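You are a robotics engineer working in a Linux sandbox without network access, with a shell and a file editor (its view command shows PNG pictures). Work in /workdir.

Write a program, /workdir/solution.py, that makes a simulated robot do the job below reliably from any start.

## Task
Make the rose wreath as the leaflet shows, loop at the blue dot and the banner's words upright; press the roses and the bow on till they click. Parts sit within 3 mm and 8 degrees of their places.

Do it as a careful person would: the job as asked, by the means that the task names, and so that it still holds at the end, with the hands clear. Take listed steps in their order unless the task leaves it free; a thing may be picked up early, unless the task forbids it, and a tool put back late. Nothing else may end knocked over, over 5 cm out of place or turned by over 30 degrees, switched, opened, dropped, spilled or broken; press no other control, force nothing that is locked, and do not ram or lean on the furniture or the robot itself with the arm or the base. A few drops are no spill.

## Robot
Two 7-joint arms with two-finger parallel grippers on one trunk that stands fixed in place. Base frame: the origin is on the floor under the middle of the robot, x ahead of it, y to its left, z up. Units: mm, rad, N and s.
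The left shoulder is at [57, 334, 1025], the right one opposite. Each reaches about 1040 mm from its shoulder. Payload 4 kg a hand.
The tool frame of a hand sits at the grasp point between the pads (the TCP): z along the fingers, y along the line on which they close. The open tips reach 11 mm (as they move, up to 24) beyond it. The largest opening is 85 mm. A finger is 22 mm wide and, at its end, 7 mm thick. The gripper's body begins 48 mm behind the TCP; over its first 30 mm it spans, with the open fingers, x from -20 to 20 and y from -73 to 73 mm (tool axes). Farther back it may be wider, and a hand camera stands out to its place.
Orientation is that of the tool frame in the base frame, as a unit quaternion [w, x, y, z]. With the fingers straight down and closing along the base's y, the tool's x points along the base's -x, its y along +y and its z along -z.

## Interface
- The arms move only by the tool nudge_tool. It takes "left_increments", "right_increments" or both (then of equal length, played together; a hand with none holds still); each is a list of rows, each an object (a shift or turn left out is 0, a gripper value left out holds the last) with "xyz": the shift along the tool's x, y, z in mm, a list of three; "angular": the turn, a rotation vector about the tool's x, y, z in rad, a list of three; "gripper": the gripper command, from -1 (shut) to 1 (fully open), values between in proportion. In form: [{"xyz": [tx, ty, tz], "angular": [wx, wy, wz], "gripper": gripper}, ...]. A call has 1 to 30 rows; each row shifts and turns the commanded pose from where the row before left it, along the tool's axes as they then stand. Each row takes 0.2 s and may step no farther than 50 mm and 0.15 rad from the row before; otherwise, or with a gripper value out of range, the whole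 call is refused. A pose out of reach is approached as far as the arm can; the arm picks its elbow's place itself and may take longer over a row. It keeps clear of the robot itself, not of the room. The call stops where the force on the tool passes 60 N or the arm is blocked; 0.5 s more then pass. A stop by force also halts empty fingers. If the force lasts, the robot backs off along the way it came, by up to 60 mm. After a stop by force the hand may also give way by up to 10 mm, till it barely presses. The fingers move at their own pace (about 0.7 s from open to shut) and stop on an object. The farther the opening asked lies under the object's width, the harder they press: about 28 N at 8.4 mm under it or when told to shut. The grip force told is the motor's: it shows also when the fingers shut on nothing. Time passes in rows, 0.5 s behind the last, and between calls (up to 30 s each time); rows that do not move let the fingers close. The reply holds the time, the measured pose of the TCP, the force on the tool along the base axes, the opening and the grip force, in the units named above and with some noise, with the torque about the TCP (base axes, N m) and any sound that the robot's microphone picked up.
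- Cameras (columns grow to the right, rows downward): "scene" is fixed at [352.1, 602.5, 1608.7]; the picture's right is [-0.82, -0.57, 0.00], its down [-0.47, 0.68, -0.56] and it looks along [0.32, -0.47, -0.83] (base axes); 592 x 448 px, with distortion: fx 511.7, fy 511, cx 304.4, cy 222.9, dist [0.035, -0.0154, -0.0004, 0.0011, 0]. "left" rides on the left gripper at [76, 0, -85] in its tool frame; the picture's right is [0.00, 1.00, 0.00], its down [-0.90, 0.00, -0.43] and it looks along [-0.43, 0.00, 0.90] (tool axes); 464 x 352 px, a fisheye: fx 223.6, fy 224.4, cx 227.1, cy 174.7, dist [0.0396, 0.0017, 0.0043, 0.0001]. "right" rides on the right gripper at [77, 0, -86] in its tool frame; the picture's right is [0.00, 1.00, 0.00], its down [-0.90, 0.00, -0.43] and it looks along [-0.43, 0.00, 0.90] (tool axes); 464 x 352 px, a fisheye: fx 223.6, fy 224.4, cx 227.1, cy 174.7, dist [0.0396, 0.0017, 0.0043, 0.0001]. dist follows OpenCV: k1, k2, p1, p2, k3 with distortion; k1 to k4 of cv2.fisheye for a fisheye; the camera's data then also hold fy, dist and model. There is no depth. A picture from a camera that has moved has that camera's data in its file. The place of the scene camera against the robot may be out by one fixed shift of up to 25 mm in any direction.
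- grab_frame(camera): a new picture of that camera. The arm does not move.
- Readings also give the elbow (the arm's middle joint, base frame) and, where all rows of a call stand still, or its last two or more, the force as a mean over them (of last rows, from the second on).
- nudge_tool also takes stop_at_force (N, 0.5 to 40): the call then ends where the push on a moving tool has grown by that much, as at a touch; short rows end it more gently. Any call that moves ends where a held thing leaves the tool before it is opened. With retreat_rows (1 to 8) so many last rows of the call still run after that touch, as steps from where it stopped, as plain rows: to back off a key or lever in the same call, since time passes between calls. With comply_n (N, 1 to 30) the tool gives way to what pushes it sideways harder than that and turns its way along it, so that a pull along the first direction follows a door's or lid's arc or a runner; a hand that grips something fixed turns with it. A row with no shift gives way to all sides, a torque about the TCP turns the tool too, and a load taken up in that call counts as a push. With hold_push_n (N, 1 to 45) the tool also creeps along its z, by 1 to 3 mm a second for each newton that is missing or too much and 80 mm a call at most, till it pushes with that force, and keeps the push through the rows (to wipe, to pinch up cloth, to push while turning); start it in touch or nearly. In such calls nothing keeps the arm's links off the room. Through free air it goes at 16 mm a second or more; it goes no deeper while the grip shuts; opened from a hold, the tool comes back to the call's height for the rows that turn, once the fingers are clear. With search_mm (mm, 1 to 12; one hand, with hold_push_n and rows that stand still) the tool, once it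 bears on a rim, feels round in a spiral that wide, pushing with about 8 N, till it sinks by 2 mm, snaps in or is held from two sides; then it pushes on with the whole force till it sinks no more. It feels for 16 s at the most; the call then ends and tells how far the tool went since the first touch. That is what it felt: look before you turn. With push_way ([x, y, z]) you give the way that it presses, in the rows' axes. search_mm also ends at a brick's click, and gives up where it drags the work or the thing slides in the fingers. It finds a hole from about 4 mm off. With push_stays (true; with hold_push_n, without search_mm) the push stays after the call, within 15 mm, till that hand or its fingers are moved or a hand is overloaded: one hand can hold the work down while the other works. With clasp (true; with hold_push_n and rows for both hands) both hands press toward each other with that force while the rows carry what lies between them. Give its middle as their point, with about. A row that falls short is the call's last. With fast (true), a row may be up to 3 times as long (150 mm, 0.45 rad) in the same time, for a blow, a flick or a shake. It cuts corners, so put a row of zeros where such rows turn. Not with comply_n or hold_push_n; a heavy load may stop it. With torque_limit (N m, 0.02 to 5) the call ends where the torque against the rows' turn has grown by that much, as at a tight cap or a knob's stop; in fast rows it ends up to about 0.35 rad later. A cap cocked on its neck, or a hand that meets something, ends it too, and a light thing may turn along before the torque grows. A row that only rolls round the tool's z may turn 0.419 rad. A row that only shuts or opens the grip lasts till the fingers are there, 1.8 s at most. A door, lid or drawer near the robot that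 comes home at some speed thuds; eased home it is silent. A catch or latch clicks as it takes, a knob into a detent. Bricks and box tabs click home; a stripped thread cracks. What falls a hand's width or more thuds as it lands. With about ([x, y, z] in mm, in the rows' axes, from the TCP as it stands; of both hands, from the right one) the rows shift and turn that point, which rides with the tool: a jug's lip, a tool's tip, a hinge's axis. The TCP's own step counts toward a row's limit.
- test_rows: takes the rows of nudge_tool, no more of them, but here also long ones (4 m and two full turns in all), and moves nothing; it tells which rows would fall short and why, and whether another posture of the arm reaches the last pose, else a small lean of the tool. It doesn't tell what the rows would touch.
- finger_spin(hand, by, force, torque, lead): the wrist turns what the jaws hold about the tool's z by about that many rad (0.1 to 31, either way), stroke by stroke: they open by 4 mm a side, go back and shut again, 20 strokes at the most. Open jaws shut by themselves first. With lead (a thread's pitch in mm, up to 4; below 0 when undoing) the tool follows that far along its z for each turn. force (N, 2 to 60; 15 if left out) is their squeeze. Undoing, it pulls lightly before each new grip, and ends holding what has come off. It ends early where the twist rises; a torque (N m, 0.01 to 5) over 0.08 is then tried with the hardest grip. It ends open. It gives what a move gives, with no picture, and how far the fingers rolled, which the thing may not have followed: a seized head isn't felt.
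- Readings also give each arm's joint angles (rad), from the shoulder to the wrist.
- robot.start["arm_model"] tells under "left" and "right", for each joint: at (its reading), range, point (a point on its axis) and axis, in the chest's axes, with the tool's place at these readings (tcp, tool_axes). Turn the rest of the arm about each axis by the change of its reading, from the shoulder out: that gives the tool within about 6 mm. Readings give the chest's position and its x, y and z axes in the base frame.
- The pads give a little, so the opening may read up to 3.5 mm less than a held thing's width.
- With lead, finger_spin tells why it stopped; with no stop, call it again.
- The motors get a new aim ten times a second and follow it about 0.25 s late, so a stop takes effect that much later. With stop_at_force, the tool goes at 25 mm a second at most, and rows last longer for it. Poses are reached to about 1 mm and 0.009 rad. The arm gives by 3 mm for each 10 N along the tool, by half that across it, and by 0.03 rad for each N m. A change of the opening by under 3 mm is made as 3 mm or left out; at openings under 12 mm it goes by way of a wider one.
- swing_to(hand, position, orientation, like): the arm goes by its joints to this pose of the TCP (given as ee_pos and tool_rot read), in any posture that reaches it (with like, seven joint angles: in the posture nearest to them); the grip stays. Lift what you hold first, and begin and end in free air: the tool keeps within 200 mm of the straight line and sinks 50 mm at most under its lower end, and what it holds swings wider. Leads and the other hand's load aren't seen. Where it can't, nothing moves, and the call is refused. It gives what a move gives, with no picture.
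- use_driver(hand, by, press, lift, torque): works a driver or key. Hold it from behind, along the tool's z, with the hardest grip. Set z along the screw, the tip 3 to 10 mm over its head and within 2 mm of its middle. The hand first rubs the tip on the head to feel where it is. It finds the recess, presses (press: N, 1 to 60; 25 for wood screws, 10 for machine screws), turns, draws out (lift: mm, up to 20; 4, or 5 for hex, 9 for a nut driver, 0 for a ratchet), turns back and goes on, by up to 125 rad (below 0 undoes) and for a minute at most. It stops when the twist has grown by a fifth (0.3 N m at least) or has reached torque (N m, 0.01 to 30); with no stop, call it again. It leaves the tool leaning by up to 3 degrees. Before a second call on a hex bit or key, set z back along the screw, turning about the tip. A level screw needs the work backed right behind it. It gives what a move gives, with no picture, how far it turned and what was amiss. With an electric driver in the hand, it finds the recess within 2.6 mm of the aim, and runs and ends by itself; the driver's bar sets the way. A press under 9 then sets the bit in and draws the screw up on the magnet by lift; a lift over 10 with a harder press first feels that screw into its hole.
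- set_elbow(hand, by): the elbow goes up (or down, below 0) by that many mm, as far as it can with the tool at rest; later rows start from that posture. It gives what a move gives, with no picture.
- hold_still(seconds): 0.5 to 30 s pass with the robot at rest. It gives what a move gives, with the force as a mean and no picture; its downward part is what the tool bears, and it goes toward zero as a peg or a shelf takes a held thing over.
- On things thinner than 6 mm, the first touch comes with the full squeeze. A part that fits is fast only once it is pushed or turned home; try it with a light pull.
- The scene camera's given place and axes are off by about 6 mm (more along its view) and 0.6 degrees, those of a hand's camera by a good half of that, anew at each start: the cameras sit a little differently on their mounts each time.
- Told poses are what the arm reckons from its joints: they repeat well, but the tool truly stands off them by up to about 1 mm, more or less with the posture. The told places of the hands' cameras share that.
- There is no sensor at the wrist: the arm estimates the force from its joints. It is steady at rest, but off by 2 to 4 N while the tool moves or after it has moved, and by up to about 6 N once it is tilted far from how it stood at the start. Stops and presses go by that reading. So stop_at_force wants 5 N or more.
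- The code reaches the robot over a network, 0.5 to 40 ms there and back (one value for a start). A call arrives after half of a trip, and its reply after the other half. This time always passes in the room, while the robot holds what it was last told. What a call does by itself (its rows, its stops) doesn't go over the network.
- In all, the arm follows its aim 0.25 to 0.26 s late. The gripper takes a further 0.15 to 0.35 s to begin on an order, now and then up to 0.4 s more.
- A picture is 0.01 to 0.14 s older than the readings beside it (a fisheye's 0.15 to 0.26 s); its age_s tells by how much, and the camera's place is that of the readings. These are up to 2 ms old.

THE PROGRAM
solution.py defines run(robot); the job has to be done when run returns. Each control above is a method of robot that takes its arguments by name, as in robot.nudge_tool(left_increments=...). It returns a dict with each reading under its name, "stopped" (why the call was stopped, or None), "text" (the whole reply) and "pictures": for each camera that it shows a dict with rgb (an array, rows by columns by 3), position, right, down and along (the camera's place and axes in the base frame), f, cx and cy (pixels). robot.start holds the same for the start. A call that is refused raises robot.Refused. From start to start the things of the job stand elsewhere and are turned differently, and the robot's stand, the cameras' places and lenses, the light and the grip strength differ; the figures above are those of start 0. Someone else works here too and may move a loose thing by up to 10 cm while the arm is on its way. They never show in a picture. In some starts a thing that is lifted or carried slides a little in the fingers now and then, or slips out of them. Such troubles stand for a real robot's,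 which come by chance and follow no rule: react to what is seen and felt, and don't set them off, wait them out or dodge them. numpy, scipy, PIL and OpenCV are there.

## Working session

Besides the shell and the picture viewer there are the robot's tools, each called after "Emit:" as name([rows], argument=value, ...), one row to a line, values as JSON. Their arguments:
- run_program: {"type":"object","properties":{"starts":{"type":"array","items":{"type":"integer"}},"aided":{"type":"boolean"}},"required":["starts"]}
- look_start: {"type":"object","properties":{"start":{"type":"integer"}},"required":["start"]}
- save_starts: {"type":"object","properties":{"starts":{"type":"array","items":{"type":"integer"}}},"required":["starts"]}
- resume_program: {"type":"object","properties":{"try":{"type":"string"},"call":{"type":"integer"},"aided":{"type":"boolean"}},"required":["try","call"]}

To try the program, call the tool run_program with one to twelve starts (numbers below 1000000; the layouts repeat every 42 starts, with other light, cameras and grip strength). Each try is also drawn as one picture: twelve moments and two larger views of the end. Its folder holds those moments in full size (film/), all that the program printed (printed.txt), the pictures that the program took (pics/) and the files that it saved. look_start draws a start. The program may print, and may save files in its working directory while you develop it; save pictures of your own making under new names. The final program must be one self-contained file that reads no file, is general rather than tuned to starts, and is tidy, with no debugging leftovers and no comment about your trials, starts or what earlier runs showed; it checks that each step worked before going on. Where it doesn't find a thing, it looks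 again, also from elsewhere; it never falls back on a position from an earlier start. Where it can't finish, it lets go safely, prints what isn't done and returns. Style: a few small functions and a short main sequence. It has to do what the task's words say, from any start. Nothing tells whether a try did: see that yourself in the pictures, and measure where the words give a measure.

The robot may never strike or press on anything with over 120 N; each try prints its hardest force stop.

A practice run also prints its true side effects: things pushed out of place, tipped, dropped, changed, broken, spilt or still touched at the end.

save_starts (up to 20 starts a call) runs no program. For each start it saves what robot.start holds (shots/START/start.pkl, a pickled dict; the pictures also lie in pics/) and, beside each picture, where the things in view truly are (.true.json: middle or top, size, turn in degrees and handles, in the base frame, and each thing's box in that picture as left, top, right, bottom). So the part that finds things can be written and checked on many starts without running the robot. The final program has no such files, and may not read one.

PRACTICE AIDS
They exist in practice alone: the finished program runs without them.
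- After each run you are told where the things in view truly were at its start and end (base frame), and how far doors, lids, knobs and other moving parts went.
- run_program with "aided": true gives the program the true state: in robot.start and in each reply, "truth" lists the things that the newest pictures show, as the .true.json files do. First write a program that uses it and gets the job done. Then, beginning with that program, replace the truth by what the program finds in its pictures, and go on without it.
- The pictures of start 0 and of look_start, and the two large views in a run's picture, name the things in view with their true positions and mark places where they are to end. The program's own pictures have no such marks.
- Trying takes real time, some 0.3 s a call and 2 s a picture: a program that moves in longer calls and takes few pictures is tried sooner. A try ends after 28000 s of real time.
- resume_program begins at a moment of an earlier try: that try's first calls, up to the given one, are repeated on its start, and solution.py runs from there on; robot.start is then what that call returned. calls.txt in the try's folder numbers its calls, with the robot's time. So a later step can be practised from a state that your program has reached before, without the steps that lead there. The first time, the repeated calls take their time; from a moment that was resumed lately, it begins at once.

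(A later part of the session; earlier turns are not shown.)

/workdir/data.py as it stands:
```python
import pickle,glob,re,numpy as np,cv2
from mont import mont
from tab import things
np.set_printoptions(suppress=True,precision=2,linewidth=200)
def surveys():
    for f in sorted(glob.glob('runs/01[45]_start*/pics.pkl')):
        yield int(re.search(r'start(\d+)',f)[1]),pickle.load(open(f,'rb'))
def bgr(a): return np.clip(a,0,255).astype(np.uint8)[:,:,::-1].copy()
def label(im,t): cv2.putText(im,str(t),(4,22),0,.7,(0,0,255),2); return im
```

```bash
cd /workdir; sed -n 361,720p p/7_job.py; cat p/9_main.py hooks.py
```

```text
    fallen = slant_of(part) > 35 if kind.top else kind is not BANNER and carry(part, kind.contact)[2] < BOARD + 9.3
    on_wreath = HOOP_IN < apart(carry(part, kind.middle), bench.centre()) < HOOP_OUT
    return hindrance > 30 if on_wreath else fallen and (is_on_edge(kind, part) or hindrance > (12 if kind in ROSES else 4))


def examine(bench, arm, kind, lead, peg, attempt):
    """Looks at a part, at last from over its grip.

    Gives its pose, the tool's pose, the hold (None if it has to be dragged clear) and whether it can go straight to its peg.
    """
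    arm.grip(kind.gap)
    bench.beneath.clear()
    views, part, misfit = recognise(bench, arm, kind, lead, attempt > 0)
    bench.clutter, arm.close_up = [clutter_round(kind, views, part)] if len(views) > 1 else [], views
    hover, noise = None, attempt / 2
    for _ in range(4):
        if misfit > min(.3 + .03 * attempt, .45) * (1 if kind is not WHITE else .85 if slant_of(part) > 50 else .6):
            note('poor', part, misfit)
            return None
        cost, hindrance, tool, hold = choose_grip(bench, arm, kind, rested(arm, kind, part), place_of(bench.hoop, kind, peg), noise)
        direct = kind is BANNER or cost < 12 + 4 * attempt and slant_of(part) < (15 if kind in ROSES else 40)
        if not direct:
            cost, hindrance, tool, hold = choose_grip(bench, arm, kind, rested(arm, kind, part), None, noise)
        note('plan', kind.name, part, misfit, direct, cost, hindrance, hold.gap, arm.angles(tool))
        if (attempt % 5 < 4 or cost > 70) and is_hemmed_in(bench, kind, part, hindrance + max(0, cost - 50)):
            return part, tool, None, False
        if cost > 70:
            return None
        if hover is not None and np.linalg.norm((tool @ frame(-32 * UP) - hover)[:3, 3]) < 12 and angle_between(tool, hover) < 20:
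            return part, tool, hold, direct
        hover = tool @ frame(-32 * UP)
        arm.travel(hover, max(hover[2, 3] + 20, 850))
        views.append(bench.without_done(arm.look()))
        part, misfit = fit(kind, views, part, (5, 5, 8, kind.rolls, 6, 10))
        level = rested(arm, kind, part)
        if level is not part:
            part, misfit = fit(kind, views, level, (5, 5, .1 if level[2, 3] in (TABLE, BOARD) else 3, .2, .2, 10), (1.5, .7, .7))
        noise = 0
    return None


def finger_tips_on(bench, arm, spots, steepest=30):
    """The easiest pose in which the shut finger tips touch one of some spots from above; the first spot is preferred."""
    heading = arm.heading(arm.pose)
    tools = np.array([tool_pose(spot, heading + by, tilt) @ frame([-min(tilt, 8), 0, -tip_reach(0)])
                      for spot in spots for by in range(-180, 180, 15) for tilt in range(0, steepest + 1, 5)])
    costs = arm.strain(tools, 0, own=spots[0]) + abs(arm.roll(tools) - arm.roll(arm.pose)) / 60
    costs += 3 * clash(tools, 0, bench.obstacles(spots[0])) + np.repeat(apart(spots, spots[0]) / 3, len(tools) / len(spots))
    return tools[costs.argmin()]


def way_out(bench, arm, kind, part):
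    """The shift that takes a part past the things round it to where there is most room for the fingers."""
    points, contact = carry(part, kind.points), carry(part, kind.contact)
    filled = KDTree(np.concatenate([(points[span, None, :2] + points[span, :2]).reshape(-1, 2) / 2 for span, _ in kind.spans]))
    things = bench.obstacles(contact)

    def worth(way):
        rubbing = sum(max(0, 3 - filled.query((things - share * way)[:, :2])[0].min(initial=3)) for share in (.25, .5, .75, 1))
        over_edge = max(0, min(contact[0], arm.board[:, 0].min() + 15) - (contact + way)[0])
        room = apart(things, contact + way).min(initial=min(26 + kind.gap / 4, 8 + abs(inside_board(arm, contact + way))))
        toppling = (.3 * abs(way @ part[:3, 2]) - .1 * way @ part[:3, 2]) * is_on_edge(kind, part)
        remote = max(0, apart(contact + way, SHOULDER[arm.side]) - 700) / 6 + 30 * (bench.skyline.at(points + way).max() > 830)
        return room + toppling - 3 * rubbing - over_edge - remote - apart(way, 0) / 10

    return max((length * unit(heading) for length in (14, 28, 44) for heading in range(0, 360, 15)), key=worth)


def drag_clear(bench, arm, kind, part):
    """Slides a part out from among other things, under the shut finger tips."""
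    bench.bumps.clear()
    points, middle, way = carry(part, kind.points), carry(part, kind.middle), way_out(bench, arm, kind, part)
    top = np.r_[middle[:2], points[apart(points, middle) < 14, 2].max()]
    tool = finger_tips_on(bench, arm, np.r_[[top], top + 8 * unit(np.arange(0, 360, 60.))], 10 if apart(top, SHOULDER[arm.side]) < 690 else 30)
    note('drag', way, tool)
    arm.grip(0)
    arm.travel(raised(tool, 10))
    arm.feel(raised(tool, -1), 6, 2)
    arm.play([{}] * 3 + arm.rows(frame(way + 5 * unit(heading_of(way))) @ arm.pose, 3), hold_push_n=6)
    note('dragged', arm.measured(), arm.read('force'))
    arm.play(arm.rows(raised(arm.pose, 35), 10))
    arm.pose = arm.measured()
    arm.leads[kind][0] = frame(way) @ part


def take(bench, arm, kind, part, tool, hold):
    """Grips a part and lifts it."""
    arm.gap = max(hold.gap, kind.gap)
    if hold.gap != kind.gap:
        arm.grip(hold.gap)
    arm.settle(tool @ frame(-25 * UP))
    if not arm.feel(tool, 8) and np.linalg.norm((arm.pose - tool)[:3, 3]) > 3:
        bench.bumps.append(carry(arm.measured(), box((0,), (-hold.gap / 2 - 4, hold.gap / 2 + 4), (tip_reach(hold.gap),))))
        raise Trouble(f'the fingers met something beside the {kind.name}')
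    arm.pinch(hold.squeeze[0], hold.squeeze[-1])
    if kind in (LOOP, LEAF) and abs(arm.read('opening') - COLLAR) > 2.5:
        arm.grip(hold.gap)
        raise Trouble(f'the fingers did not close on the collar of the {kind.name}')
    arm.held, arm.taken_from = squeezed(kind, np.linalg.inv(arm.measured()) @ part[None])[0], part
    arm.at_grip = arm.look() if kind in ROSES else None
    note('gripped', arm.read('opening'), arm.read('grasp_force'))
    arm.go(raised(arm.pose, 28), step=6)
    if not arm.holding():
        raise Trouble(f'the {kind.name} is not in the fingers')


def look_in_hand(bench, arm, kind):
    """Takes a picture and checks in it how the part sits in the fingers."""
    view = bench.without_done(arm.look())
    if not arm.holding():
        raise Trouble(f'the {kind.name} has left the fingers')
    if kind in ROSES:
        moved, likeness = drift(arm.at_grip, view, view.pixels(carry(view.tool @ arm.held, 30 * UP)))
        note('drift', moved, likeness)
        if moved > 3.5 or likeness < .2:
            raise Trouble(f'the {kind.name} has slid in the fingers')
    else:
        seen, misfit = fit(kind, [view], view.tool @ arm.held, (3, .8, 1, 8, 6, 3) if kind is BOW else (2, 1.2, 1, 1.5, 3, 2))
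        note('in hand', np.linalg.inv(view.tool @ arm.held) @ seen, misfit)
        if misfit > .45:
            raise Trouble(f'the {kind.name} has slid in the fingers')
        arm.held = np.linalg.inv(view.tool) @ seen
    view.disregard(kind, view.tool @ arm.held)
    return view


def vantage(bench, arm, kind, tool, peg):
    """A pose beside the tool's from which the camera looks down on the peg, past the held part, which stays over the table."""
    def slopes(points):
        return points[..., :2] / points[..., 2:]

    poses = np.array([frame(shift) @ tool for shift in level_grid((-90, -90), (91, 91), 0, 10).reshape(-1, 3)])
    ray = bench.tip(peg) - carry(poses, CAMERA_AT[None])[:, 0]
    seen, hidden = slopes(ray @ tool[:3, :3]), slopes(np.r_[carry(arm.held, kind.points), hand_points(kind.gap)[:8]] - CAMERA_AT)
    blocked = (apart(seen[:, None], hidden).min(1) < .16) | (seen[:, 0] < -.5) | (seen[:, 0] > .15)
    costs = arm.strain(poses, kind.gap) + (8 * apart(ray, 0) / ray[:, 2]) ** 2 + 100 * blocked
    costs += np.maximum(0, min(bench.tip(peg)[0], arm.board[:, 0].min() + 15) - (poses @ arm.held)[:, 0, 3])
    return poses[(costs + apart(poses[:, :3, 3], tool[:3, 3]) / 20).argmin()]


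def line_up(bench, arm, kind, peg):
    """Brings the part over its peg; gives the tool's pose with the part just on the peg's tip."""
    def over_tip():
        tools, costs = tools_for(bench, arm, kind, raised(place_of(bench.hoop, kind, peg), PEG_TOP - kind.seat), arm.held[None])
        return tools[(costs + abs(arm.roll(tools) - arm.roll(arm.pose)) / 150).argmin(), 0]

    for count in range(4):
        tool = over_tip()
        high = raised(tool, 38 if kind.top else 18)
        arm.travel(high if kind is BANNER else vantage(bench, arm, kind, high, peg), high[2, 3])
        view = look_in_hand(bench, arm, kind)
        found = track_hoop(bench, view) or count
        if found and kind is not BANNER:
            found = track_peg(bench, view, kind, peg) or (count and not kind.top)
        if not found:
            relocate_hoop(bench, arm)
        elif apart(over_tip()[:3, 3], tool[:3, 3]) < 8:
            tool = over_tip()
            arm.travel(raised(tool, 8), high[2, 3])
            return tool
    raise Trouble(f'the {kind.name} could not be lined up with its peg')


def thread(arm, kind, tool):
    """Lowers the part onto its peg, trying round about where it lands on the tip."""
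    hops = [np.zeros(3)] + [r * unit(a) for r, step in ((1.5, 60), (2.9, 30)) for a in range(0, 360, step)]
    for count, hop in enumerate(hops):
        arm.settle(frame(hop + 3 * UP) @ tool)
        over = arm.pose
        arm.play(arm.rows(raised(over, -6.5), 1.2) + [{}, {}])
        lag = arm.read('ee_pos')[2] - arm.pose[2, 3]
        note('probe', count, hop @ tool[:3, :3], lag, arm.read('force'), arm.read('grasp_force'))
        if not arm.holding():
            raise Trouble(f'the {kind.name} has left the fingers')
        if lag < 1.3:
            down = raised(over, kind.seat - PEG_TOP - 3 + (1.5 if kind.top else .3))
            floor = TABLE + 1.5 if kind is BANNER else kind.seat + .7
            down = raised(down, max(0, floor - lowest_tip(down, kind.squeeze[-1])))
            arm.feel(down, 7, 2.5)
            note('seated', arm.read('ee_pos')[2] - down[2, 3], arm.read('force'))
            if arm.read('ee_pos')[2] - down[2, 3] < (3 if kind.top else 6):
                return
        arm.play(arm.rows(over, 4))
    raise Trouble(f'the {kind.name} does not go onto its peg')


def straighten(bench, arm, kind, peg):
    """Makes sure that the held part is round its peg, and turns it to where it has to point."""
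    look_in_hand(bench, arm, kind)
    goal, part = place_of(bench.hoop, kind, peg), arm.measured() @ arm.held
    note('on peg', np.linalg.inv(goal) @ part)
    if apart(part[:3, 3], goal[:3, 3]) > 5 or slant_of(part) > 18:
        raise Trouble(f'the {kind.name} is not on its peg')
    twist = wrapped(heading_of(goal[:3, 0]) - heading_of(part[:3, 0]), kind.period)
    if kind in (LOOP, LEAF, BOW) and abs(twist) > 2:
        arm.play(arm.rows(frame(part[:3, 3]) @ turn('z', twist) @ frame(-part[:3, 3]) @ arm.pose))


def clings(arm, kind):
    """Whether a part has gone along with one of the opening fingers."""
    view = arm.look()
    seen, misfit = fit(kind, [view], view.tool @ arm.held, (3, 8, 2, 4, 4, 15))
    note('clings', np.linalg.inv(view.tool) @ seen, misfit)
    return misfit < .3 and abs(carry(np.linalg.inv(view.tool) @ seen, kind.contact)[1]) > 5


def let_go(arm, kind, back=12):
    """Opens the fingers and draws back; a leaf that is caught on a finger is rocked loose first."""
    arm.grip(arm.gap)
    pose, tips = arm.pose, frame(tip_reach(kind.gap) * UP)
    for rock in (-20, 20, -28, 28):
        if kind is LEAF and slant_of(pose @ arm.held) < 18 and clings(arm, kind):
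            arm.play(arm.rows(raised(pose @ tips @ turn('y', rock) @ np.linalg.inv(tips), 1)) + arm.rows(pose) + [{}])
        else:
            break
    arm.go(arm.pose @ frame(-back * UP), raised(arm.pose @ frame(-back * UP), 25), step=8)


def standing_up(bench, arm, kind):
    """The pose of the tool that puts the held part on a free place of the board, as nearly upright as the hand has room for."""
    spots, options = list(free_spots(bench, arm)), []
    tools, costs = releases(arm.held)
    for tool, cost in zip(tools[costs < costs.min() + 5], costs[costs < costs.min() + 5]):
        tool = frame(-carry(tool @ arm.held, kind.middle)) @ tool
        hand = carry(tool, hand_points(arm.gap))[:, 2]
        lowest = min(carry(tool @ arm.held, kind.points)[:, 2].min(), hand[:8].min() - 1, hand[8:].min() - 20)
        options += [(frame(spot - lowest * UP) @ turn('z', heading) @ tool, cost + cramped)
                    for (spot, cramped), heading in product(spots, range(0, 360, 15))]
    tools, costs = map(np.array, zip(*options))
    goal = place_of(bench.hoop, *STEPS[len(bench.done)])
    askew = abs(wrapped(heading_of((tools @ arm.held)[:, :3, 0]) - heading_of(goal[:3, 0]), kind.period)) * (kind not in ROSES)
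    tall = [top + 12 * UP for top in bench.blooms() + bench.loose_blooms(arm.taken_from[:3, 3])]
    costs += 3 * arm.strain(tools, arm.gap, tall) + arm.strain(tools @ frame(-60 * UP), arm.gap) - (slant_of(tools) - 180) ** 2 / 125
    note('standing', len(costs), costs.min(), [round(c, 1) for _, c in spots])
    return tools[(costs + abs(arm.roll(tools) - arm.roll(arm.pose)) / 150 + askew / 30).argmin()]


def set_down(bench, arm, kind):
    """Stands the held part on the board; the long banner goes back to where it was."""
    tool = arm.taken_from @ np.linalg.inv(arm.held) if kind is BANNER else standing_up(bench, arm, kind)
    part = tool @ arm.held
    note('set down', part, arm.angles(tool))
    arm.travel(raised(tool, 12), tool[2, 3] + 62)
    arm.feel(raised(tool, -1.5), 8, 1.5)
    arm.leads[kind].insert(0, frame([*part[:2, 3], BOARD]))
    let_go(arm, kind, 12 if slant_of(part) < 20 else 60)


def back_off(bench, arm, kind):
    """Goes up with open fingers, or else puts down what is still in them."""
    if not arm.holding():
        arm.grip(max(arm.gap, arm.read('opening')))
    arm.play(arm.rows(raised(arm.pose, 25), 8))
    if arm.holding():
        set_down(bench, arm, kind)


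def press(bench, arm, kind, peg):
    """Presses the part down with the shut finger tips till it clicks, or is felt to be home."""
    arm.grip(0)
    tool = finger_tips_on(bench, arm, carry(place_of(bench.hoop, kind, peg), kind.top * UP[None]))
    arm.travel(raised(tool, 12), tool[2, 3] + 12)
    for depth in range(7, 38, 3):
        if arm.clicked or arm.read('force')[2] > 32:
            break
        arm.play(arm.rows(raised(tool, -depth), 2.5) + [{}])
        note('press', depth, arm.read('ee_pos')[2] - tool[2, 3], arm.read('force'), arm.clicked)
    home = arm.clicked or (arm.read('force')[2] > 28 and -4 < arm.read('ee_pos')[2] - tool[2, 3] < 0)
    arm.play(arm.rows(raised(tool, 15), 6))
    if not home:
        raise Trouble(f'the {kind.name} did not click')


def sits_right(bench, view, kind, peg):
    """Checks in a picture that the part sits on its peg as the leaflet shows."""
    goal = place_of(bench.hoop, kind, peg)
    seen, misfit = fit(kind, [view], raised(goal, 1.5 * bool(kind.top)), (4, 4, .1, 1, 1, 10))
    off = np.linalg.inv(goal) @ seen
    note('check', off, misfit)
    if kind.top and (misfit > .2 or apart(off[:3, 3], 0) > 2.5) and free_peg(bench, view, kind, peg) is not None:
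        return False
    if kind in ROSES:
        return misfit < .6 and apart(off[:3, 3], 0) < 7
    return misfit < .45 and apart(off[:3, 3], 0) < 5 and abs(heading_of(off[:3, 0])) < 5


def is_on(bench, arm, kind, peg):
    """Looks afresh whether the part has got onto its peg."""
    arm.grip(85)
    relocate_hoop(bench, arm)
    view = arm.look_at(bench.tip(peg), 165)
    if view is None:
        return False
    bench.without_done(view)
    track_hoop(bench, view)
    return sits_right(bench, view, kind, peg)


def fetch(bench, arm, kind, peg, attempt):
    """Finds a part and takes it up so that it can go on its peg; one that lies awkwardly is stood on the board first."""
    for count in range(6):
        found = next(filter(None, (examine(bench, arm, kind, lead, peg, attempt + count) for lead in search(bench, arm, kind))), None)
        if found is None:
            raise Trouble(f'no loose {kind.name} is to be seen')
        part, tool, hold, direct = found
        arm.leads[kind].insert(0, part)
        if hold is None:
            drag_clear(bench, arm, kind, part)
            continue
        take(bench, arm, kind, part, tool, hold)
        arm.leads[kind].pop(0)
        if direct:
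            return
        set_down(bench, arm, kind)
    raise Trouble(f'the {kind.name} could not be taken the right way round')


def place(bench, arm, kind, peg):
    """Puts the held part on its peg and lets it go."""
    thread(arm, kind, line_up(bench, arm, kind, peg))
    if not arm.clicked:
        straighten(bench, arm, kind, peg)
    let_go(arm, kind)
    if not sits_right(bench, bench.without_done(arm.look()), kind, peg) and not arm.clicked:
        raise Trouble(f'the {kind.name} does not sit right')


def put_on(bench, kind, peg):
    """Does one step of the leaflet, trying again where something goes wrong."""
    arm = bench.right if kind.top else bench.left
    arm.clicked = False
    for attempt in range(8):
        try:
            if attempt:
                back_off(bench, arm, kind)
            draw_hoop_near(bench)
            bench.use(arm)
            if not (attempt and is_on(bench, arm, kind, peg)):
                fetch(bench, arm, kind, peg, attempt)
                place(bench, arm, kind, peg)
            if kind.top:
                press(bench, arm, kind, peg)
            bench.done.append((kind, peg))
            bench.clutter, bench.bumps = [], []
            return
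        except Trouble as trouble:
            print(f'Peg {peg}: {trouble}.')
            if not arm.holding():
                arm.leads.get(kind, []).insert(0, frame([*arm.pose[:2, 3], TABLE]))
    with suppress(Trouble):
        back_off(bench, arm, kind)
    raise Trouble(f'the {kind.name} for peg {peg} could not be put on')


def run(robot):
    bench = Bench(robot)
    try:
        find_hoop(bench)
        draw_hoop_near(bench)
        for arm in (bench.right, bench.left):
            calibrate(bench, arm)
        for kind, peg in STEPS:
            put_on(bench, kind, peg)
    except (Trouble, robot.Refused) as trouble:
        print(f'Stopped: {trouble}.')
        print('Not done:', ', '.join(f'{kind.name} on peg {peg}' for kind, peg in STEPS[len(bench.done):]))
    for arm in bench.arms:
        with suppress(Trouble, robot.Refused):
            arm.park()


# ---- development hooks
import pickle, sys, traceback
_LOG=open('log.txt','w'); _REC=[]; _R=[None]; _N=[0]; _T=[0]
def _f(a):
    if isinstance(a,np.ndarray) and a.shape==(4,4):
        return '<%.1f %.1f %.1f|%.1f %.1f %.1f>'%(*a[:3,3],*Rotation.from_matrix(a[:3,:3]).as_euler('ZYX',degrees=True))
    if isinstance(a,np.ndarray) and a.ndim: return '['+' '.join('%.1f'%v for v in a.ravel())+']'
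    if isinstance(a,(float,np.floating,np.ndarray)): return '%.2f'%a
    return str(a)
def note(*a): _LOG.write('c%d '%_N[0]+' '.join(map(_f,a))+'\n'); _LOG.flush()
_print=print
def print(*a): _print(*a); note('!!',*a)
class _Robot:
    def __init__(s,r): s.r=r; s.start=r.start; s.Refused=r.Refused; s.pic=0
    def __getattr__(s,n):
        def f(**k):
            _N[0]+=1; r=getattr(s.r,n)(**k); _R[0]=r; _T[0]=r.get('time',_T[0])
            if n!='grab_frame' and n!='test_rows' and (r.get('stopped') or 'heard' in r or 'out of reach' in r['text']): note('   event',r.get('stopped'),r.get('heard'),('OOR '+' '.join(l for l in r['text'].split('\n') if 'out of reach' in l)[:400]+str(r['left_joint angles'])+str(r['right_joint angles']))*('out of reach' in r['text']))
            return r
        return f
_VIEWS=[]
_look=Arm.look
def look(s):
    v=_look(s); v.n=len(_VIEWS); p=_R[0]['pictures'][s.side]
    _VIEWS.append(dict(pic=dict(p,rgb=cv2.imencode('.png',p['rgb'])[1]),opening=v.opening,error=s.error,gains=s.gains,side=s.side,truth=_R[0].get('truth'),call=_N[0])); note('   view',v.n,s.side,v.tool[:3,3],s.angles(v.tool)); return v
Arm.look=look
_fit=fit
def fit(kind,views,pose,slack,*a):
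    r=_fit(kind,views,pose,slack,*a); _REC.append((sys._getframe(1).f_code.co_name,kind.name,[v.n for v in views],pose,slack,r,_N[0])); return r
_fh=fit_hoop
def fit_hoop(views,hoop,*a,**k):
    r=_fh(views,hoop,*a,**k); note('hoop',[v.n for v in views],r[0],r[1]); return r
_put=put_on
def put_on(bench,kind,peg):
    note('=====',kind.name,peg,'t',_T[0]); _B[0]=bench; _put(bench,kind,peg)
_B=[None]
_run=run
import os
FROM=10
DROP=0.0
LIFT=0
ONLY=()
if ONLY: STEPS[:]=[s for s in STEPS if s[0] in ONLY or s[0] is BANNER]
_lifted=set()
_dice=np.random.default_rng()
_play=Arm.play
def play(s,rows,**k):
    fn=sys._getframe(2).f_code.co_name, sys._getframe(3).f_code.co_name
    if DROP and fn==('travel','line_up') and len(rows)>8 and s.holding() and _dice.random()<DROP:
        n=int(_dice.integers(max(2,len(rows)//3),len(rows)-1)); op=float(s.read('opening'))+14
        rows=[dict(r) for r in rows[:n+1]]; rows[max(0,n-2)]['gripper']=op/42.5-1
        _play(s,rows); s.pose=s.measured(); s.reply=dict(s.reply,stopped='TEST DROP'); return False
    if LIFT and sys._getframe(1).f_code.co_name=='go' and fn[0]=='take' and s.holding() and len(_B[0].done)>=FROM and len(_B[0].done) not in _lifted:
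        _lifted.add(len(_B[0].done))
        if _dice.random()<LIFT or len(_B[0].done)==18:
            op=float(s.read('opening'))+14; d=_dice.normal(0,7,2).tolist()
            _play(s,rows[:-2]+[{'xyz':d+[0.]},{},{'gripper':op/42.5-1},{},{}]); s.pose=s.measured(); s.reply=dict(s.reply,stopped='TEST DROP'); return False
    return _play(s,rows,**k)
Arm.play=play
def run(robot):
    try: _run(_Robot(robot))
    except Exception: _print(traceback.format_exc()[-900:]); note('!! CRASH',traceback.format_exc())
    note('end t',_T[0])
    pickle.dump(dict(views=_VIEWS,fits=_REC,sky=_B[0] and _B[0].skyline.height,hoop=_B[0] and _B[0].hoop),open('rec.pkl','wb'))
```

```bash
cd /workdir; cat lg.sh vv.py vf.py mkx.py x2.py; sh lg.sh 062_start288 'bow 0' 70 200
```

```text
# lg.sh run 'step pattern' [nlines] : log of one step
grep -v " view \|hoop \[" /workdir/runs/$1/log.txt | sed -n "/===== $2/,\$p" | awk 'NR>1 && /=====/{exit} {print}' | cut -c1-${4:-150} | head -${3:-30}
# vv.py run:view ... : whole pictures
from dev import *
import sys
A=[];RR={}
for a in sys.argv[1:]:
    r,i=a.split(':'); R=RR.setdefault(r,None) or Rec(r); RR[r]=R
    for j in i.split(','): A.append(label(bgr(R.v(int(j)).rgb),r[9:]+' v'+j))
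mont(A,'v/a.png',3,1)
# vf.py run call0 call1 : show the last fit made at each call in range
from dev import *
import sys
R=Rec(sys.argv[1]); a,b=int(sys.argv[2]),int(sys.argv[3]); last={}
for f in R.fits:
    if a<=f[6]<=b and (f[0] not in('<listcomp>','identify') or f[6] not in last or f[5][1]<last[f[6]][5][1]): last[f[6]]=f
A=[]
for c,f in last.items():
    v=R.v(f[2][-1]); im,m=show(Patch(v,KINDS[f[1]],f[5][0]),f[5][0]); A+=[label(im,'c%d v%d %.2f'%(c,v.n,f[5][1])),m]
tile(A,'v/a.png',8)
# mkx.py run tailfile : dev solution = program + hooks(without run) + calibration of that run + tail
import sys,pickle,glob,re,zlib,base64
import numpy as np
d=pickle.load(open(f'runs/{sys.argv[1]}/rec.pkl','rb'))
cal={v['side']:(np.round(v['error'],3).tolist(),np.round(v['gains'],3).tolist()) for v in d['views']}
src=''.join(open(f).read()+'\n' for f in sorted(glob.glob('p/*.py')))
h=re.sub(r'\nLIFT=.*','\nLIFT=0',open('hooks.py').read())
sky=base64.b64encode(zlib.compress(pickle.dumps(d['sky'].astype(np.int16))))
src+=h+f'\nimport zlib,base64\nSKY={sky}\nCAL={cal}\nHOOP={d["hoop"].tolist()}\n'+'''
def setup(robot):
    b=Bench(robot); _B[0]=b; b.hoop=np.array(HOOP); b.home=b.centre()
    for a in b.arms: a.error,a.gains=map(np.array,CAL[a.side]); a.board=np.float32([[400,-600],[900,-600],[900,600],[400,600]])
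    b.skyline.height=pickle.loads(zlib.decompress(base64.b64decode(SKY)))*1.; b.drawn_to=1e3; b.skyline.carve=lambda v:None
    return b
'''+open(sys.argv[2]).read()+'\n'+' '.join(sys.argv[3:])+'\n'
open('solution.py','w').write(src)
def _run(robot):
    b=setup(robot); b.done=STEPS[:N0]; kind=STEPS[N0][0]; arm=b.right if kind.top else b.left
    b.home=np.r_[HOME,HOOP_TOP] if HOME else b.home
    arm.pose=arm.measured(); arm.grip(40); arm.go(raised(arm.pose,30))
    first=next(search(b,arm,kind)); arm.leads[kind].insert(0,first)
    if LEAD: arm.leads[kind].insert(0,frame([*LEAD,TABLE]))
    for k,p in STEPS[N0:N1]: put_on(b,k,p)
HOME=None
c594 ===== bow 0 t 836.60
c597 first <783.6 -349.1 757.3|127.6 1.4 0.1> 0.04
c597 plan bow <783.6 -349.1 757.3|127.6 1.4 0.1> 0.04 True 10.87 0.00 34 [-232.4 -15.9 -12.2]
c599 plan bow <783.9 -349.5 756.0|127.8 0.0 -0.0> 0.05 True 9.51 0.00 34 [-232.2 -15.8 -12.3]
c604 pinch 20 20.10 0.00
c606 pinch 19.40 18.80 0.10
c608 pinch 18.80 18.80 0.00
c610 pinch 18.20 18.20 0.10
c612 pinch 17.60 18.20 0.20
c614 pinch 17.00 17.20 0.00
c616 pinch 16.40 15.80 0.10
c618 pinch 15.80 15.80 0.00
c620 pinch 15.20 15.80 2.10
c621 gripped 15.50 16.30
c624 in hand <-1.4 -0.3 0.5|0.1 -1.3 -0.7> 0.04
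c624 peg [0.8 0.2 0.0] 0.49 [-0.6 -1.5 9.5]
c629 probe 0 [0.0 0.0 0.0] 4.10 [-1.6 0.9 5.5] 17.70
c632 probe 1 [-0.1 1.5 0.0] 4.29 [-2.1 1.1 3.6] 17.20
c637 probe 2 [1.1 0.8 0.5] 3.30 [-2.3 0.3 5.1] 17.20
c642 probe 3 [1.3 -0.7 0.5] 4.50 [-0.4 -0.8 4.6] 17.40
c646 probe 4 [0.1 -1.5 -0.0] -0.27 [-0.2 -0.6 -2.2] 17.40
c647 seated 0.83 [0.1 0.8 0.7]
c648 in hand <0.2 -0.2 0.8|-0.1 -0.9 -0.2> 0.05
c648 on peg <0.0 -1.6 2.9|0.1 -0.8 0.6>
c651 check <-0.3 -0.4 1.5|-9.3 -0.1 -0.0> 0.05
c651 !! Peg 0: the bow does not sit right.
c658 check <-0.3 1.0 1.5|-9.3 0.2 0.1> 0.05
c661 first <712.3 87.2 756.6|161.8 0.2 -11.3> 0.45
c667 tries (0.408, 66) (0.44, 69) (0.545, 26) (0.569, 28) (0.581, 21) (0.606, 19) (0.613, 91) (0.627, 22)
c667 poor <718.2 76.0 782.5|-87.7 8.8 65.7> 0.41
c670 first <492.9 -551.4 748.9|-85.7 7.4 13.2> 0.69
c677 tries (0.71, 16) (0.793, 45) (0.844, 93) (0.85, 92) (0.868, 91) (0.877, 74) (0.882, 84) (0.884, 92)
c677 poor <496.6 -553.0 749.9|-85.7 -5.1 15.5> 0.71
c689 first <709.3 88.0 753.8|-163.3 -5.5 3.2> 0.59
c695 tries (0.589, 51) (0.633, 50) (0.653, 16) (0.704, 15) (0.796, 26) (0.81, 95) (0.829, 93) (0.829, 96)
c695 poor <699.2 76.7 782.4|-154.0 -25.4 46.1> 0.59
c711 first <706.3 87.0 755.1|-163.7 -8.8 2.0> 0.61
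c717 tries (0.597, 48) (0.613, 50) (0.661, 31) (0.672, 18) (0.693, 18) (0.756, 21) (0.834, 94) (0.853, 96)
c717 poor <700.0 76.1 780.9|-150.2 -27.8 41.2> 0.60
c721 first <492.2 -555.7 747.4|-95.1 -5.7 7.5> 0.69
c727 tries (0.704, 19) (0.891, 62) (0.906, 83) (0.931, 85) (0.944, 85) (0.957, 97) (0.97, 88) (0.987, 170)
c727 poor <496.6 -551.9 750.4|-94.0 13.2 13.9> 0.70
c727 !! Peg 0: no loose bow is to be seen.
c734 check <-0.2 1.1 1.5|-9.3 0.3 -0.0> 0.05
c737 first <492.2 -556.1 747.9|-90.1 7.3 6.2> 0.68
c744 tries (0.706, 17) (0.805, 90) (0.811, 91) (0.814, 91) (0.823, 90) (0.871, 93) (0.896, 142) (0.904, 87)
c744 poor <497.7 -555.8 750.4|-85.7 -0.6 17.4> 0.71
c756 first <711.0 89.5 750.2|-165.1 -6.6 -3.6> 0.61
c762 tries (0.612, 46) (0.664, 14) (0.682, 40) (0.774, 26) (0.797, 27) (0.808, 97) (0.826, 107) (0.875, 99)
c762 poor <707.3 77.1 775.9|-144.9 -29.4 38.4> 0.61
c765 first <492.0 -556.2 746.5|-92.1 2.0 5.0> 0.67
c772 tries (0.708, 15) (0.822, 89) (0.875, 91) (0.881, 150) (0.885, 91) (0.917, 84) (0.925, 91) (0.968, 88)
c772 poor <497.2 -555.5 750.0|-85.7 -4.8 15.2> 0.71
c788 first <706.5 86.0 759.4|-168.3 -8.9 -0.6> 0.76
c794 tries (0.589, 20) (0.667, 102) (0.674, 96) (0.683, 18) (0.775, 28) (0.797, 28) (0.816, 100) (0.818, 20)
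c794 poor <704.9 76.1 775.8|-138.2 -16.8 12.5> 0.59
c797 first <493.0 -552.5 748.7|-86.8 7.1 10.8> 0.68
c804 tries (0.704, 15) (0.864, 142) (0.876, 62) (0.898, 86) (0.906, 94) (0.908, 94) (0.908, 95) (0.967, 87)
c804 poor <496.9 -553.7 749.6|-84.3 -3.8 14.9> 0.70
c804 !! Peg 0: no loose bow is to be seen.
c811 check <-0.3 1.1 1.5|-9.3 0.2 0.0> 0.05
c815 first <492.5 -558.0 748.6|-91.5 -0.1 6.2> 0.69
c821 tries (0.706, 21) (0.775, 86) (0.784, 86) (0.791, 89) (0.829, 90) (0.832, 87) (0.955, 81) (0.96, 97)
c821 poor <495.9 -552.8 750.3|-92.6 18.5 10.6> 0.71
c833 first <488.6 -552.0 747.6|-77.5 6.9 0.4> 0.68
c840 tries (0.703, 15) (0.812, 68) (0.887, 93) (0.888, 93) (0.905, 93) (0.915, 87) (0.917, 86) (0.922, 93)
c840 poor <496.7 -554.0 749.6|-83.0 -3.1 15.1> 0.70
c856 first <708.0 85.2 756.5|-170.3 -9.9 2.0> 0.77
c862 tries (0.583, 19) (0.69, 18) (0.695, 96) (0.697, 99) (0.71, 102) (0.744, 18) (0.794, 27) (0.801, 27)
c862 poor <704.4 76.5 774.6|-136.5 -17.2 8.5> 0.58
```

```bash
cd /workdir; grep -n "view" runs/062_start288/log.txt | awk -F'[c ]' '$2>=645 && $2<=668' | cut -c1-120; cat dev.py | head -60
```

```text
487:c648    view 150 right [702.3 64.3 812.1] [-85.5 21.5 0.1]
490:c651    view 151 right [702.0 60.1 847.6] [-85.5 21.5 0.1]
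493:c656    view 152 right [604.0 70.1 961.0] [-11.0 -1.6 -10.0]
496:c658    view 153 right [721.8 75.3 868.7] [4.0 1.7 -20.0]
499:c661    view 154 right [711.3 60.5 873.4] [4.0 1.7 -20.0]
501:c663    view 155 right [696.4 40.4 847.7] [-10.9 -3.8 -19.6]
502:c665    view 156 right [706.3 95.0 847.7] [3.8 1.3 -20.1]
503:c667    view 157 right [688.5 152.0 845.3] [4.2 2.2 -30.0]
import glob
for f in sorted(glob.glob('/workdir/p/[1-8]_*.py')): exec(compile(open(f).read()+'\n',f,'exec'))
from data import *
def hoop_gain(V,H):
    pts=np.r_[H[:2],760]+np.array([80,105.])[:,None,None]*unit(np.arange(0,360,6.))
    c=np.concatenate([v.sample(v.raw,pts)[v.sample(v.open,pts)>.9] for v in V]); l=np.median(np.log((c+1)/(c[:,1:2]+1)),0)
    return np.exp([.17,0,-.41]-l)
def show(p,pose,s=3):
    v=p.view; h,w=p.seen.shape[:2]; im=cv2.resize(bgr(v.rgb[p.low[1]:p.low[1]+h,p.low[0]:p.low[0]+w]*(.6+.4*p.weight[...,:1])),None,fx=s,fy=s,interpolation=cv2.INTER_CUBIC)
    d=p.drawn(pose)[0]; m=np.zeros((h,w,3),np.float32); m[...,:min(3,d.shape[2])]=p.seen[...,:3]*255
    m=cv2.resize(m.astype(np.uint8),None,fx=s,fy=s,interpolation=cv2.INTER_CUBIC)
    for c in range(d.shape[2]):
        cs,_=cv2.findContours(np.uint8(cv2.resize(d[...,c],None,fx=s,fy=s,interpolation=cv2.INTER_CUBIC)>.5),cv2.RETR_LIST,cv2.CHAIN_APPROX_NONE)
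        cv2.drawContours(im,cs,-1,(255,0,255),1); cv2.drawContours(m,cs,-1,(0,0,255),1)
    return im,m
def tile(ims,out,cols,size=200):
    A=[]
    for i in ims:
        f=size/max(i.shape[:2]); A.append(cv2.resize(i,None,fx=f,fy=f,interpolation=cv2.INTER_AREA))
    mont(A,out,cols,1)
def survey_views(s,P,n,pre):
    x=pickle.load(open('cal.pkl','rb'))[s,n][0]; g=hoop_gain([View(P[f'{n}h{i}'],85).mount(x[:6]) for i in range(10)],x[6:8])
    return [View(P[k],85).correct(x[:6],g) for k in P if k.startswith(pre)],np.r_[x[6:8],760]
KINDS={k.name:k for k in [BANNER,LOOP,LEAF,BOW]+ROSES}
class Rec:
    def __init__(s,run):
        s.dir=sorted(glob.glob(f'/workdir/runs/{run}*'))[-1] if '_' not in run else '/workdir/runs/'+run
        d=pickle.load(open(s.dir+'/rec.pkl','rb')); s.__dict__.update(d); s.c={}
    def v(s,i):
        if i not in s.c:
            d=s.views[i]; s.c[i]=View(dict(d['pic'],rgb=cv2.imdecode(d['pic']['rgb'],1)),d['opening']).correct(d['error'],d['gains']); s.c[i].n=i
        return s.c[i]
def pf(a): return '<%.1f %.1f %.1f|%.0f %.1f %.1f>'%(*a[:3,3],*Rotation.from_matrix(a[:3,:3]).as_euler('ZYX',degrees=True))
def note(*a): print(*a,end=' ')
```

```bash
cd /workdir; python vv.py 062_start288:149,150,151,153,154,157
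```

```text
(no output)
```

View /workdir/v/a.png

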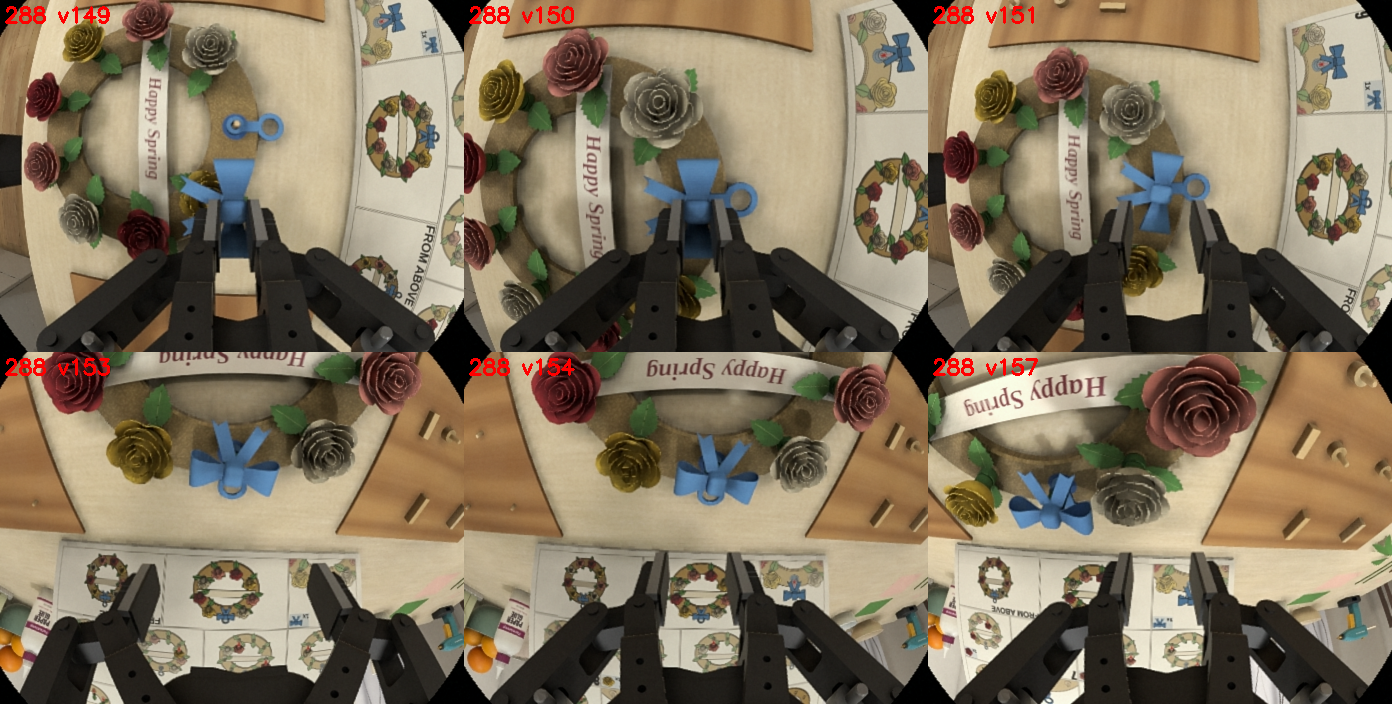

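```bash
cd /workdir; sh lg.sh 062_start282 'leaf pair 2' 40 170; echo; sh lg.sh 062_start282 'leaf pair 8' 24 170;  grep -n "view" runs/062_start282/log.txt | awk -F'[c ]' '$2>=165 && $2<=215' | cut -c1-120
```

```text
c156 ===== leaf pair 2 t 235.40
c159 first <590.3 347.1 763.4|90.0 0.8 -0.2> 0.06
c159 plan leaf pair <590.3 347.1 763.4|90.0 0.8 -0.2> 0.06 True 0.22 0.00 30 [90.0 0.0 0.0]
c161 plan leaf pair <590.4 347.2 763.1|89.9 0.0 0.0> 0.07 True 0.00 0.00 30 [89.9 0.0 0.0]
c166 gripped 16.10 41.90
c169 in hand <-0.3 0.1 -0.2|-0.2 0.7 -0.1> 0.05
c169 peg [-1.2 0.5 0.0] 0.21 [0.9 -0.5 15.3]
c170    event stopped in row 6 (left hand): the held thing left the tool; the commanded pose is now the measured one None 
c170 !! Peg 2: the left arm was stopped: stopped in row 6 (left hand): the held thing left the tool; the commanded pose is now the measured one.
c177 check <7.2 5.4 -0.0|-4.6 -0.0 -0.0> 0.68
c180 first <582.2 83.9 751.7|82.1 0.5 -11.7> 0.27
c187 tries (0.081, 51) (0.082, 50) (0.082, 51) (0.096, 47) (0.34, 132) (0.349, 129) (0.352, 130) (0.354, 129)
c187 vein [9.0 10.6 11.6 4.0 9.9 11.2 15.8 16.7] 51.30
c187 plan leaf pair <586.6 80.1 768.4|80.0 -11.2 -50.4> 0.08 False 78.82 0.00 23 [65.4 -17.3 -32.9]
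c190 first <532.4 254.9 763.3|89.8 0.6 0.1> 0.07
c196 tries (0.077, 0) (0.077, 2) (0.077, 3) (0.078, 0) (0.078, 1) (0.11, 170) (0.11, 171) (0.11, 172)
c196 vein [14.0 14.6 11.7 8.5 15.2 14.8 13.2 9.5] 3.18
c196 plan leaf pair <532.0 255.3 763.2|89.9 -0.4 3.1> 0.08 True 0.92 0.00 30 [269.9 -10.0 0.0]
c198 plan leaf pair <532.4 255.3 763.5|89.9 -0.0 0.0> 0.08 True 0.91 0.00 30 [269.9 -10.0 0.0]
c203 gripped 16.10 42.00
c206 in hand <0.2 -0.1 -0.4|0.1 -0.4 -0.1> 0.04
c206 peg [-1.2 0.0 0.0] 0.23 [1.0 -0.1 15.1]
c209 probe 0 [0.0 0.0 0.0] 1.26 [1.4 -0.8 2.0] 42.40
c210    event stopped in row 4 (left hand): the force on the tool changed by as much as was asked; the commanded pose now lies on the row's line, as far along as the tool
c210 seated 13.20 [1.3 -0.7 -1.5]
c215 probe 1 [0.3 -1.5 -0.1] -0.30 [1.6 -3.0 -0.9] 42.20
c216    event stopped in row 7 (left hand): the force on the tool changed by as much as was asked; the commanded pose now lies on the row's line, as far along as the tool
c216 seated 5.31 [1.3 -2.5 -0.4]
c217 in hand <0.7 -0.1 0.4|-0.4 2.4 0.1> 0.11
c217 on peg <-1.8 -0.8 6.9|179.4 2.6 -0.2>
c219 clings <2.9 0.9 21.7|0.9 7.7 176.4> 0.19
c221 check <3.2 -0.3 0.0|-1.5 -1.2 0.2> 0.40

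c333 ===== leaf pair 8 t 477.60
c336 first <728.2 459.4 757.8|150.5 15.1 0.9> 0.63
c343 tries (0.68, 25) (0.694, 13) (0.695, 25) (0.721, 131) (0.721, 158) (0.732, 141) (0.74, 144) (0.742, 160)
c343 untangle <744.5 500.6 776.8|-112.4 1.8 2.3> <742.8 468.0 758.8|-94.1 6.6 10.3> 0.79 0.68
c343 vein [0.7 -7.9 -0.5 -3.6 4.4 -6.4 -2.7 -5.9] 25.21
c343 poor <727.3 463.2 766.3|140.5 17.5 -168.9> 0.68
c355 first <748.0 520.3 769.4|78.7 14.5 -2.3> 0.44
c361 tries (0.54, 171) (0.548, 175) (0.562, 164) (0.583, 165) (0.584, 165) (0.587, 162) (0.588, 160) (0.605, 159)
c361 untangle <729.2 535.7 759.1|-36.6 0.1 18.0> <731.7 537.1 754.0|11.0 -10.7 3.5> 0.71 0.54
c361 vein [-1.2 -2.3 -0.7 -0.7 0.8 -1.4 -4.2 0.2] 171.04
c361 poor <753.1 529.7 762.5|-93.4 7.1 -174.6> 0.54
c364 first <797.2 544.2 766.3|96.8 11.0 0.9> 0.47
c364 detour <810.5 519.1 875.0|-140.2 20.0 179.9> <817.2 486.4 875.0|-140.1 30.0 -180.0> 777.24
c370 tries (0.49, 139) (0.5, 132) (0.501, 129) (0.502, 43) (0.515, 120) (0.517, 142) (0.518, 144) (0.531, 114)
c370 untangle <777.3 537.5 761.4|166.7 9.1 -33.9> <771.2 527.3 757.6|-144.0 10.1 -7.4> 0.49 0.49
c370 vein [-2.3 -4.1 -0.7 -9.9 -3.3 -8.5 -4.8 -0.2] 139.05
c370 poor <797.4 540.1 771.7|83.3 28.3 149.1> 0.49
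c373 first <699.9 544.6 763.4|96.2 18.8 -3.5> 0.47
c379 tries (0.57, 177) (0.579, 173) (0.579, 176) (0.59, 3) (0.592, 3) (0.598, 4) (0.602, 6) (0.608, 171)
c379 untangle <728.9 540.4 757.3|-36.7 -8.8 -3.4> <732.4 540.6 753.6|15.8 -5.0 -9.1> 0.59 0.57
c379 vein [-8.6 -2.0 -8.6 -0.0 -8.8 -0.0 -9.2 0.1] 177.55
c379 poor <704.6 548.0 756.5|-79.9 1.1 -177.8> 0.57
c382 first <739.9 437.9 755.6|88.0 8.2 1.8> 0.66
c388 tries (0.667, 162) (0.697, 28) (0.735, 152) (0.75, 156) (0.751, 140) (0.759, 147) (0.771, 152) (0.822, 135)
118:c169    view 50 left [584.3 143.3 824.3] [101.1 -0.2 0.1]
124:c175    view 51 left [572.7 10.0 960.8] [101.9 -0.1 -0.2]
127:c177    view 52 left [582.7 120.8 858.2] [101.8 0.2 0.1]
130:c180    view 53 left [583.5 117.8 851.8] [101.8 0.2 0.2]
132:c182    view 54 left [550.6 137.2 832.9] [191.7 0.1 0.0]
133:c184    view 55 left [579.1 79.8 835.3] [251.7 -9.7 3.2]
134:c187    view 56 left [588.7 144.3 832.6] [12.0 0.1 0.2]
138:c190    view 57 left [573.8 275.5 866.0] [26.7 0.0 0.3]
140:c192    view 58 left [575.1 298.2 845.0] [116.8 0.1 0.0]
141:c194    view 59 left [515.3 246.6 844.7] [206.5 -0.1 0.0]
142:c196    view 60 left [589.4 247.1 847.2] [266.6 -9.8 0.7]
146:c198    view 61 left [531.6 264.3 820.2] [270.1 -10.0 0.1]
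149:c206    view 62 left [582.7 160.0 824.2] [101.3 9.7 1.8]
```

```bash
cd /workdir; grep -n "view" runs/062_start282/log.txt | awk -F'[c ]' '$2>=215 && $2<=356' | cut -c1-70 | tr '\n' ';' | cut -c1-2500; python vv.py 062_start282:52,54,56,62,65,69
```

```text
159:c217    view 63 left [594.9 69.9 795.7] [101.3 10.4 2.4];162:c219    view 64 left [594.9 70.0 795.6] [101.3 10.4 2.4];164:c221    view 65 left [595.5 67.6 832.0] [101.3 10.4 2.4];167:c224    view 66 left [523.2 392.8 866.1] [101.6 -0.0 0.2];170:c226    view 67 left [532.2 347.2 820.8] [90.0 -0.0 0.2];173:c232    view 68 left [470.2 101.8 823.6] [141.4 0.0 0.2];179:c239    view 69 left [530.3 62.2 789.1] [141.9 0.1 0.1];182:c241    view 70 left [530.3 62.2 789.2] [141.9 0.1 0.1];184:c243    view 71 left [530.3 62.3 826.1] [141.9 0.0 0.1];187:c246    view 72 left [496.6 190.8 865.6] [141.9 0.0 0.1];190:c248    view 73 left [531.3 163.8 820.5] [89.8 -0.2 0.2];193:c256    view 74 left [560.3 12.5 825.2] [2.0 0.1 0.0];199:c261    view 75 left [489.8 12.3 788.6] [1.5 0.0 0.2];202:c263    view 76 left [489.7 12.3 788.7] [1.5 0.0 0.2];204:c265    view 77 left [489.9 12.2 826.0] [1.5 0.0 0.2];207:c268    view 78 left [516.0 175.4 865.8] [16.7 0.0 0.1];210:c270    view 79 left [473.9 164.0 820.3] [90.0 0.1 0.2];213:c276    view 80 left [541.8 -0.2 824.0] [41.6 0.3 0.1];219:c283    view 81 left [492.6 -49.5 789.2] [41.8 -0.3 0.5];222:c285    view 82 left [492.6 -49.5 789.2] [41.8 -0.3 0.5];224:c287    view 83 left [492.6 -49.8 826.0] [41.8 -0.3 0.5];227:c290    view 84 left [507.6 285.1 865.8] [41.6 -0.1 0.3];230:c292    view 85 left [474.5 255.4 820.8] [89.6 0.2 0.1];233:c298    view 86 left [543.2 -28.3 824.0] [81.4 0.2 0.2];239:c305    view 87 left [533.3 -96.9 788.6] [80.5 -0.3 0.0];242:c307    view 88 left [533.3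 -96.9 788.7] [80.5 -0.3 0.0];244:c309    view 89 left [533.2 -96.6 825.5] [80.5 -0.3 -0.0];247:c312    view 90 left [478.2 392.2 867.3] [80.9 0.1 0.0];250:c314    view 91 left [471.3 346.9 822.1] [89.9 0.0 0.2];253:c322    view 92 left [554.1 -49.1 823.5] [120.2 0.1 0.0];259:c328    view 93 left [596.3 -107.0 788.8] [120.7 -0.1 0.2];262:c331    view 94 left [596.2 -107.0 789.6] [114.6 -0.2 0.0];264:c333    view 95 left [596.3 -106.6 826.0] [114.6 -0.2 0.1];267:c336    view 96 left [705.8 500.6 866.6] [114.6 0.3 -0.2];269:c338    view 97 left [685.4 504.7 840.0] [204.6 0.0 -0.1];270:c340    view 98 left [730.3 441.0 839.7] [279.5 0.0 -0.1];271:c343    view 99 left [690.3 508.9 839.0] [55.0 -0.1 0.1];276:c346    view 100 left [525.1 231.7 921.3] [54.9 -0.1 0.1];277:c348    view 101 left [684.6 231.1 920.9] [55.0 -0.1 0.1];278:c350    view 102 left [685.7 390.8 921.3] [54.8 0.0 0.1];279:c352    view 103 left [525.3 391.9 921.5] [54.8 0.0 0.1];280:c355 
```

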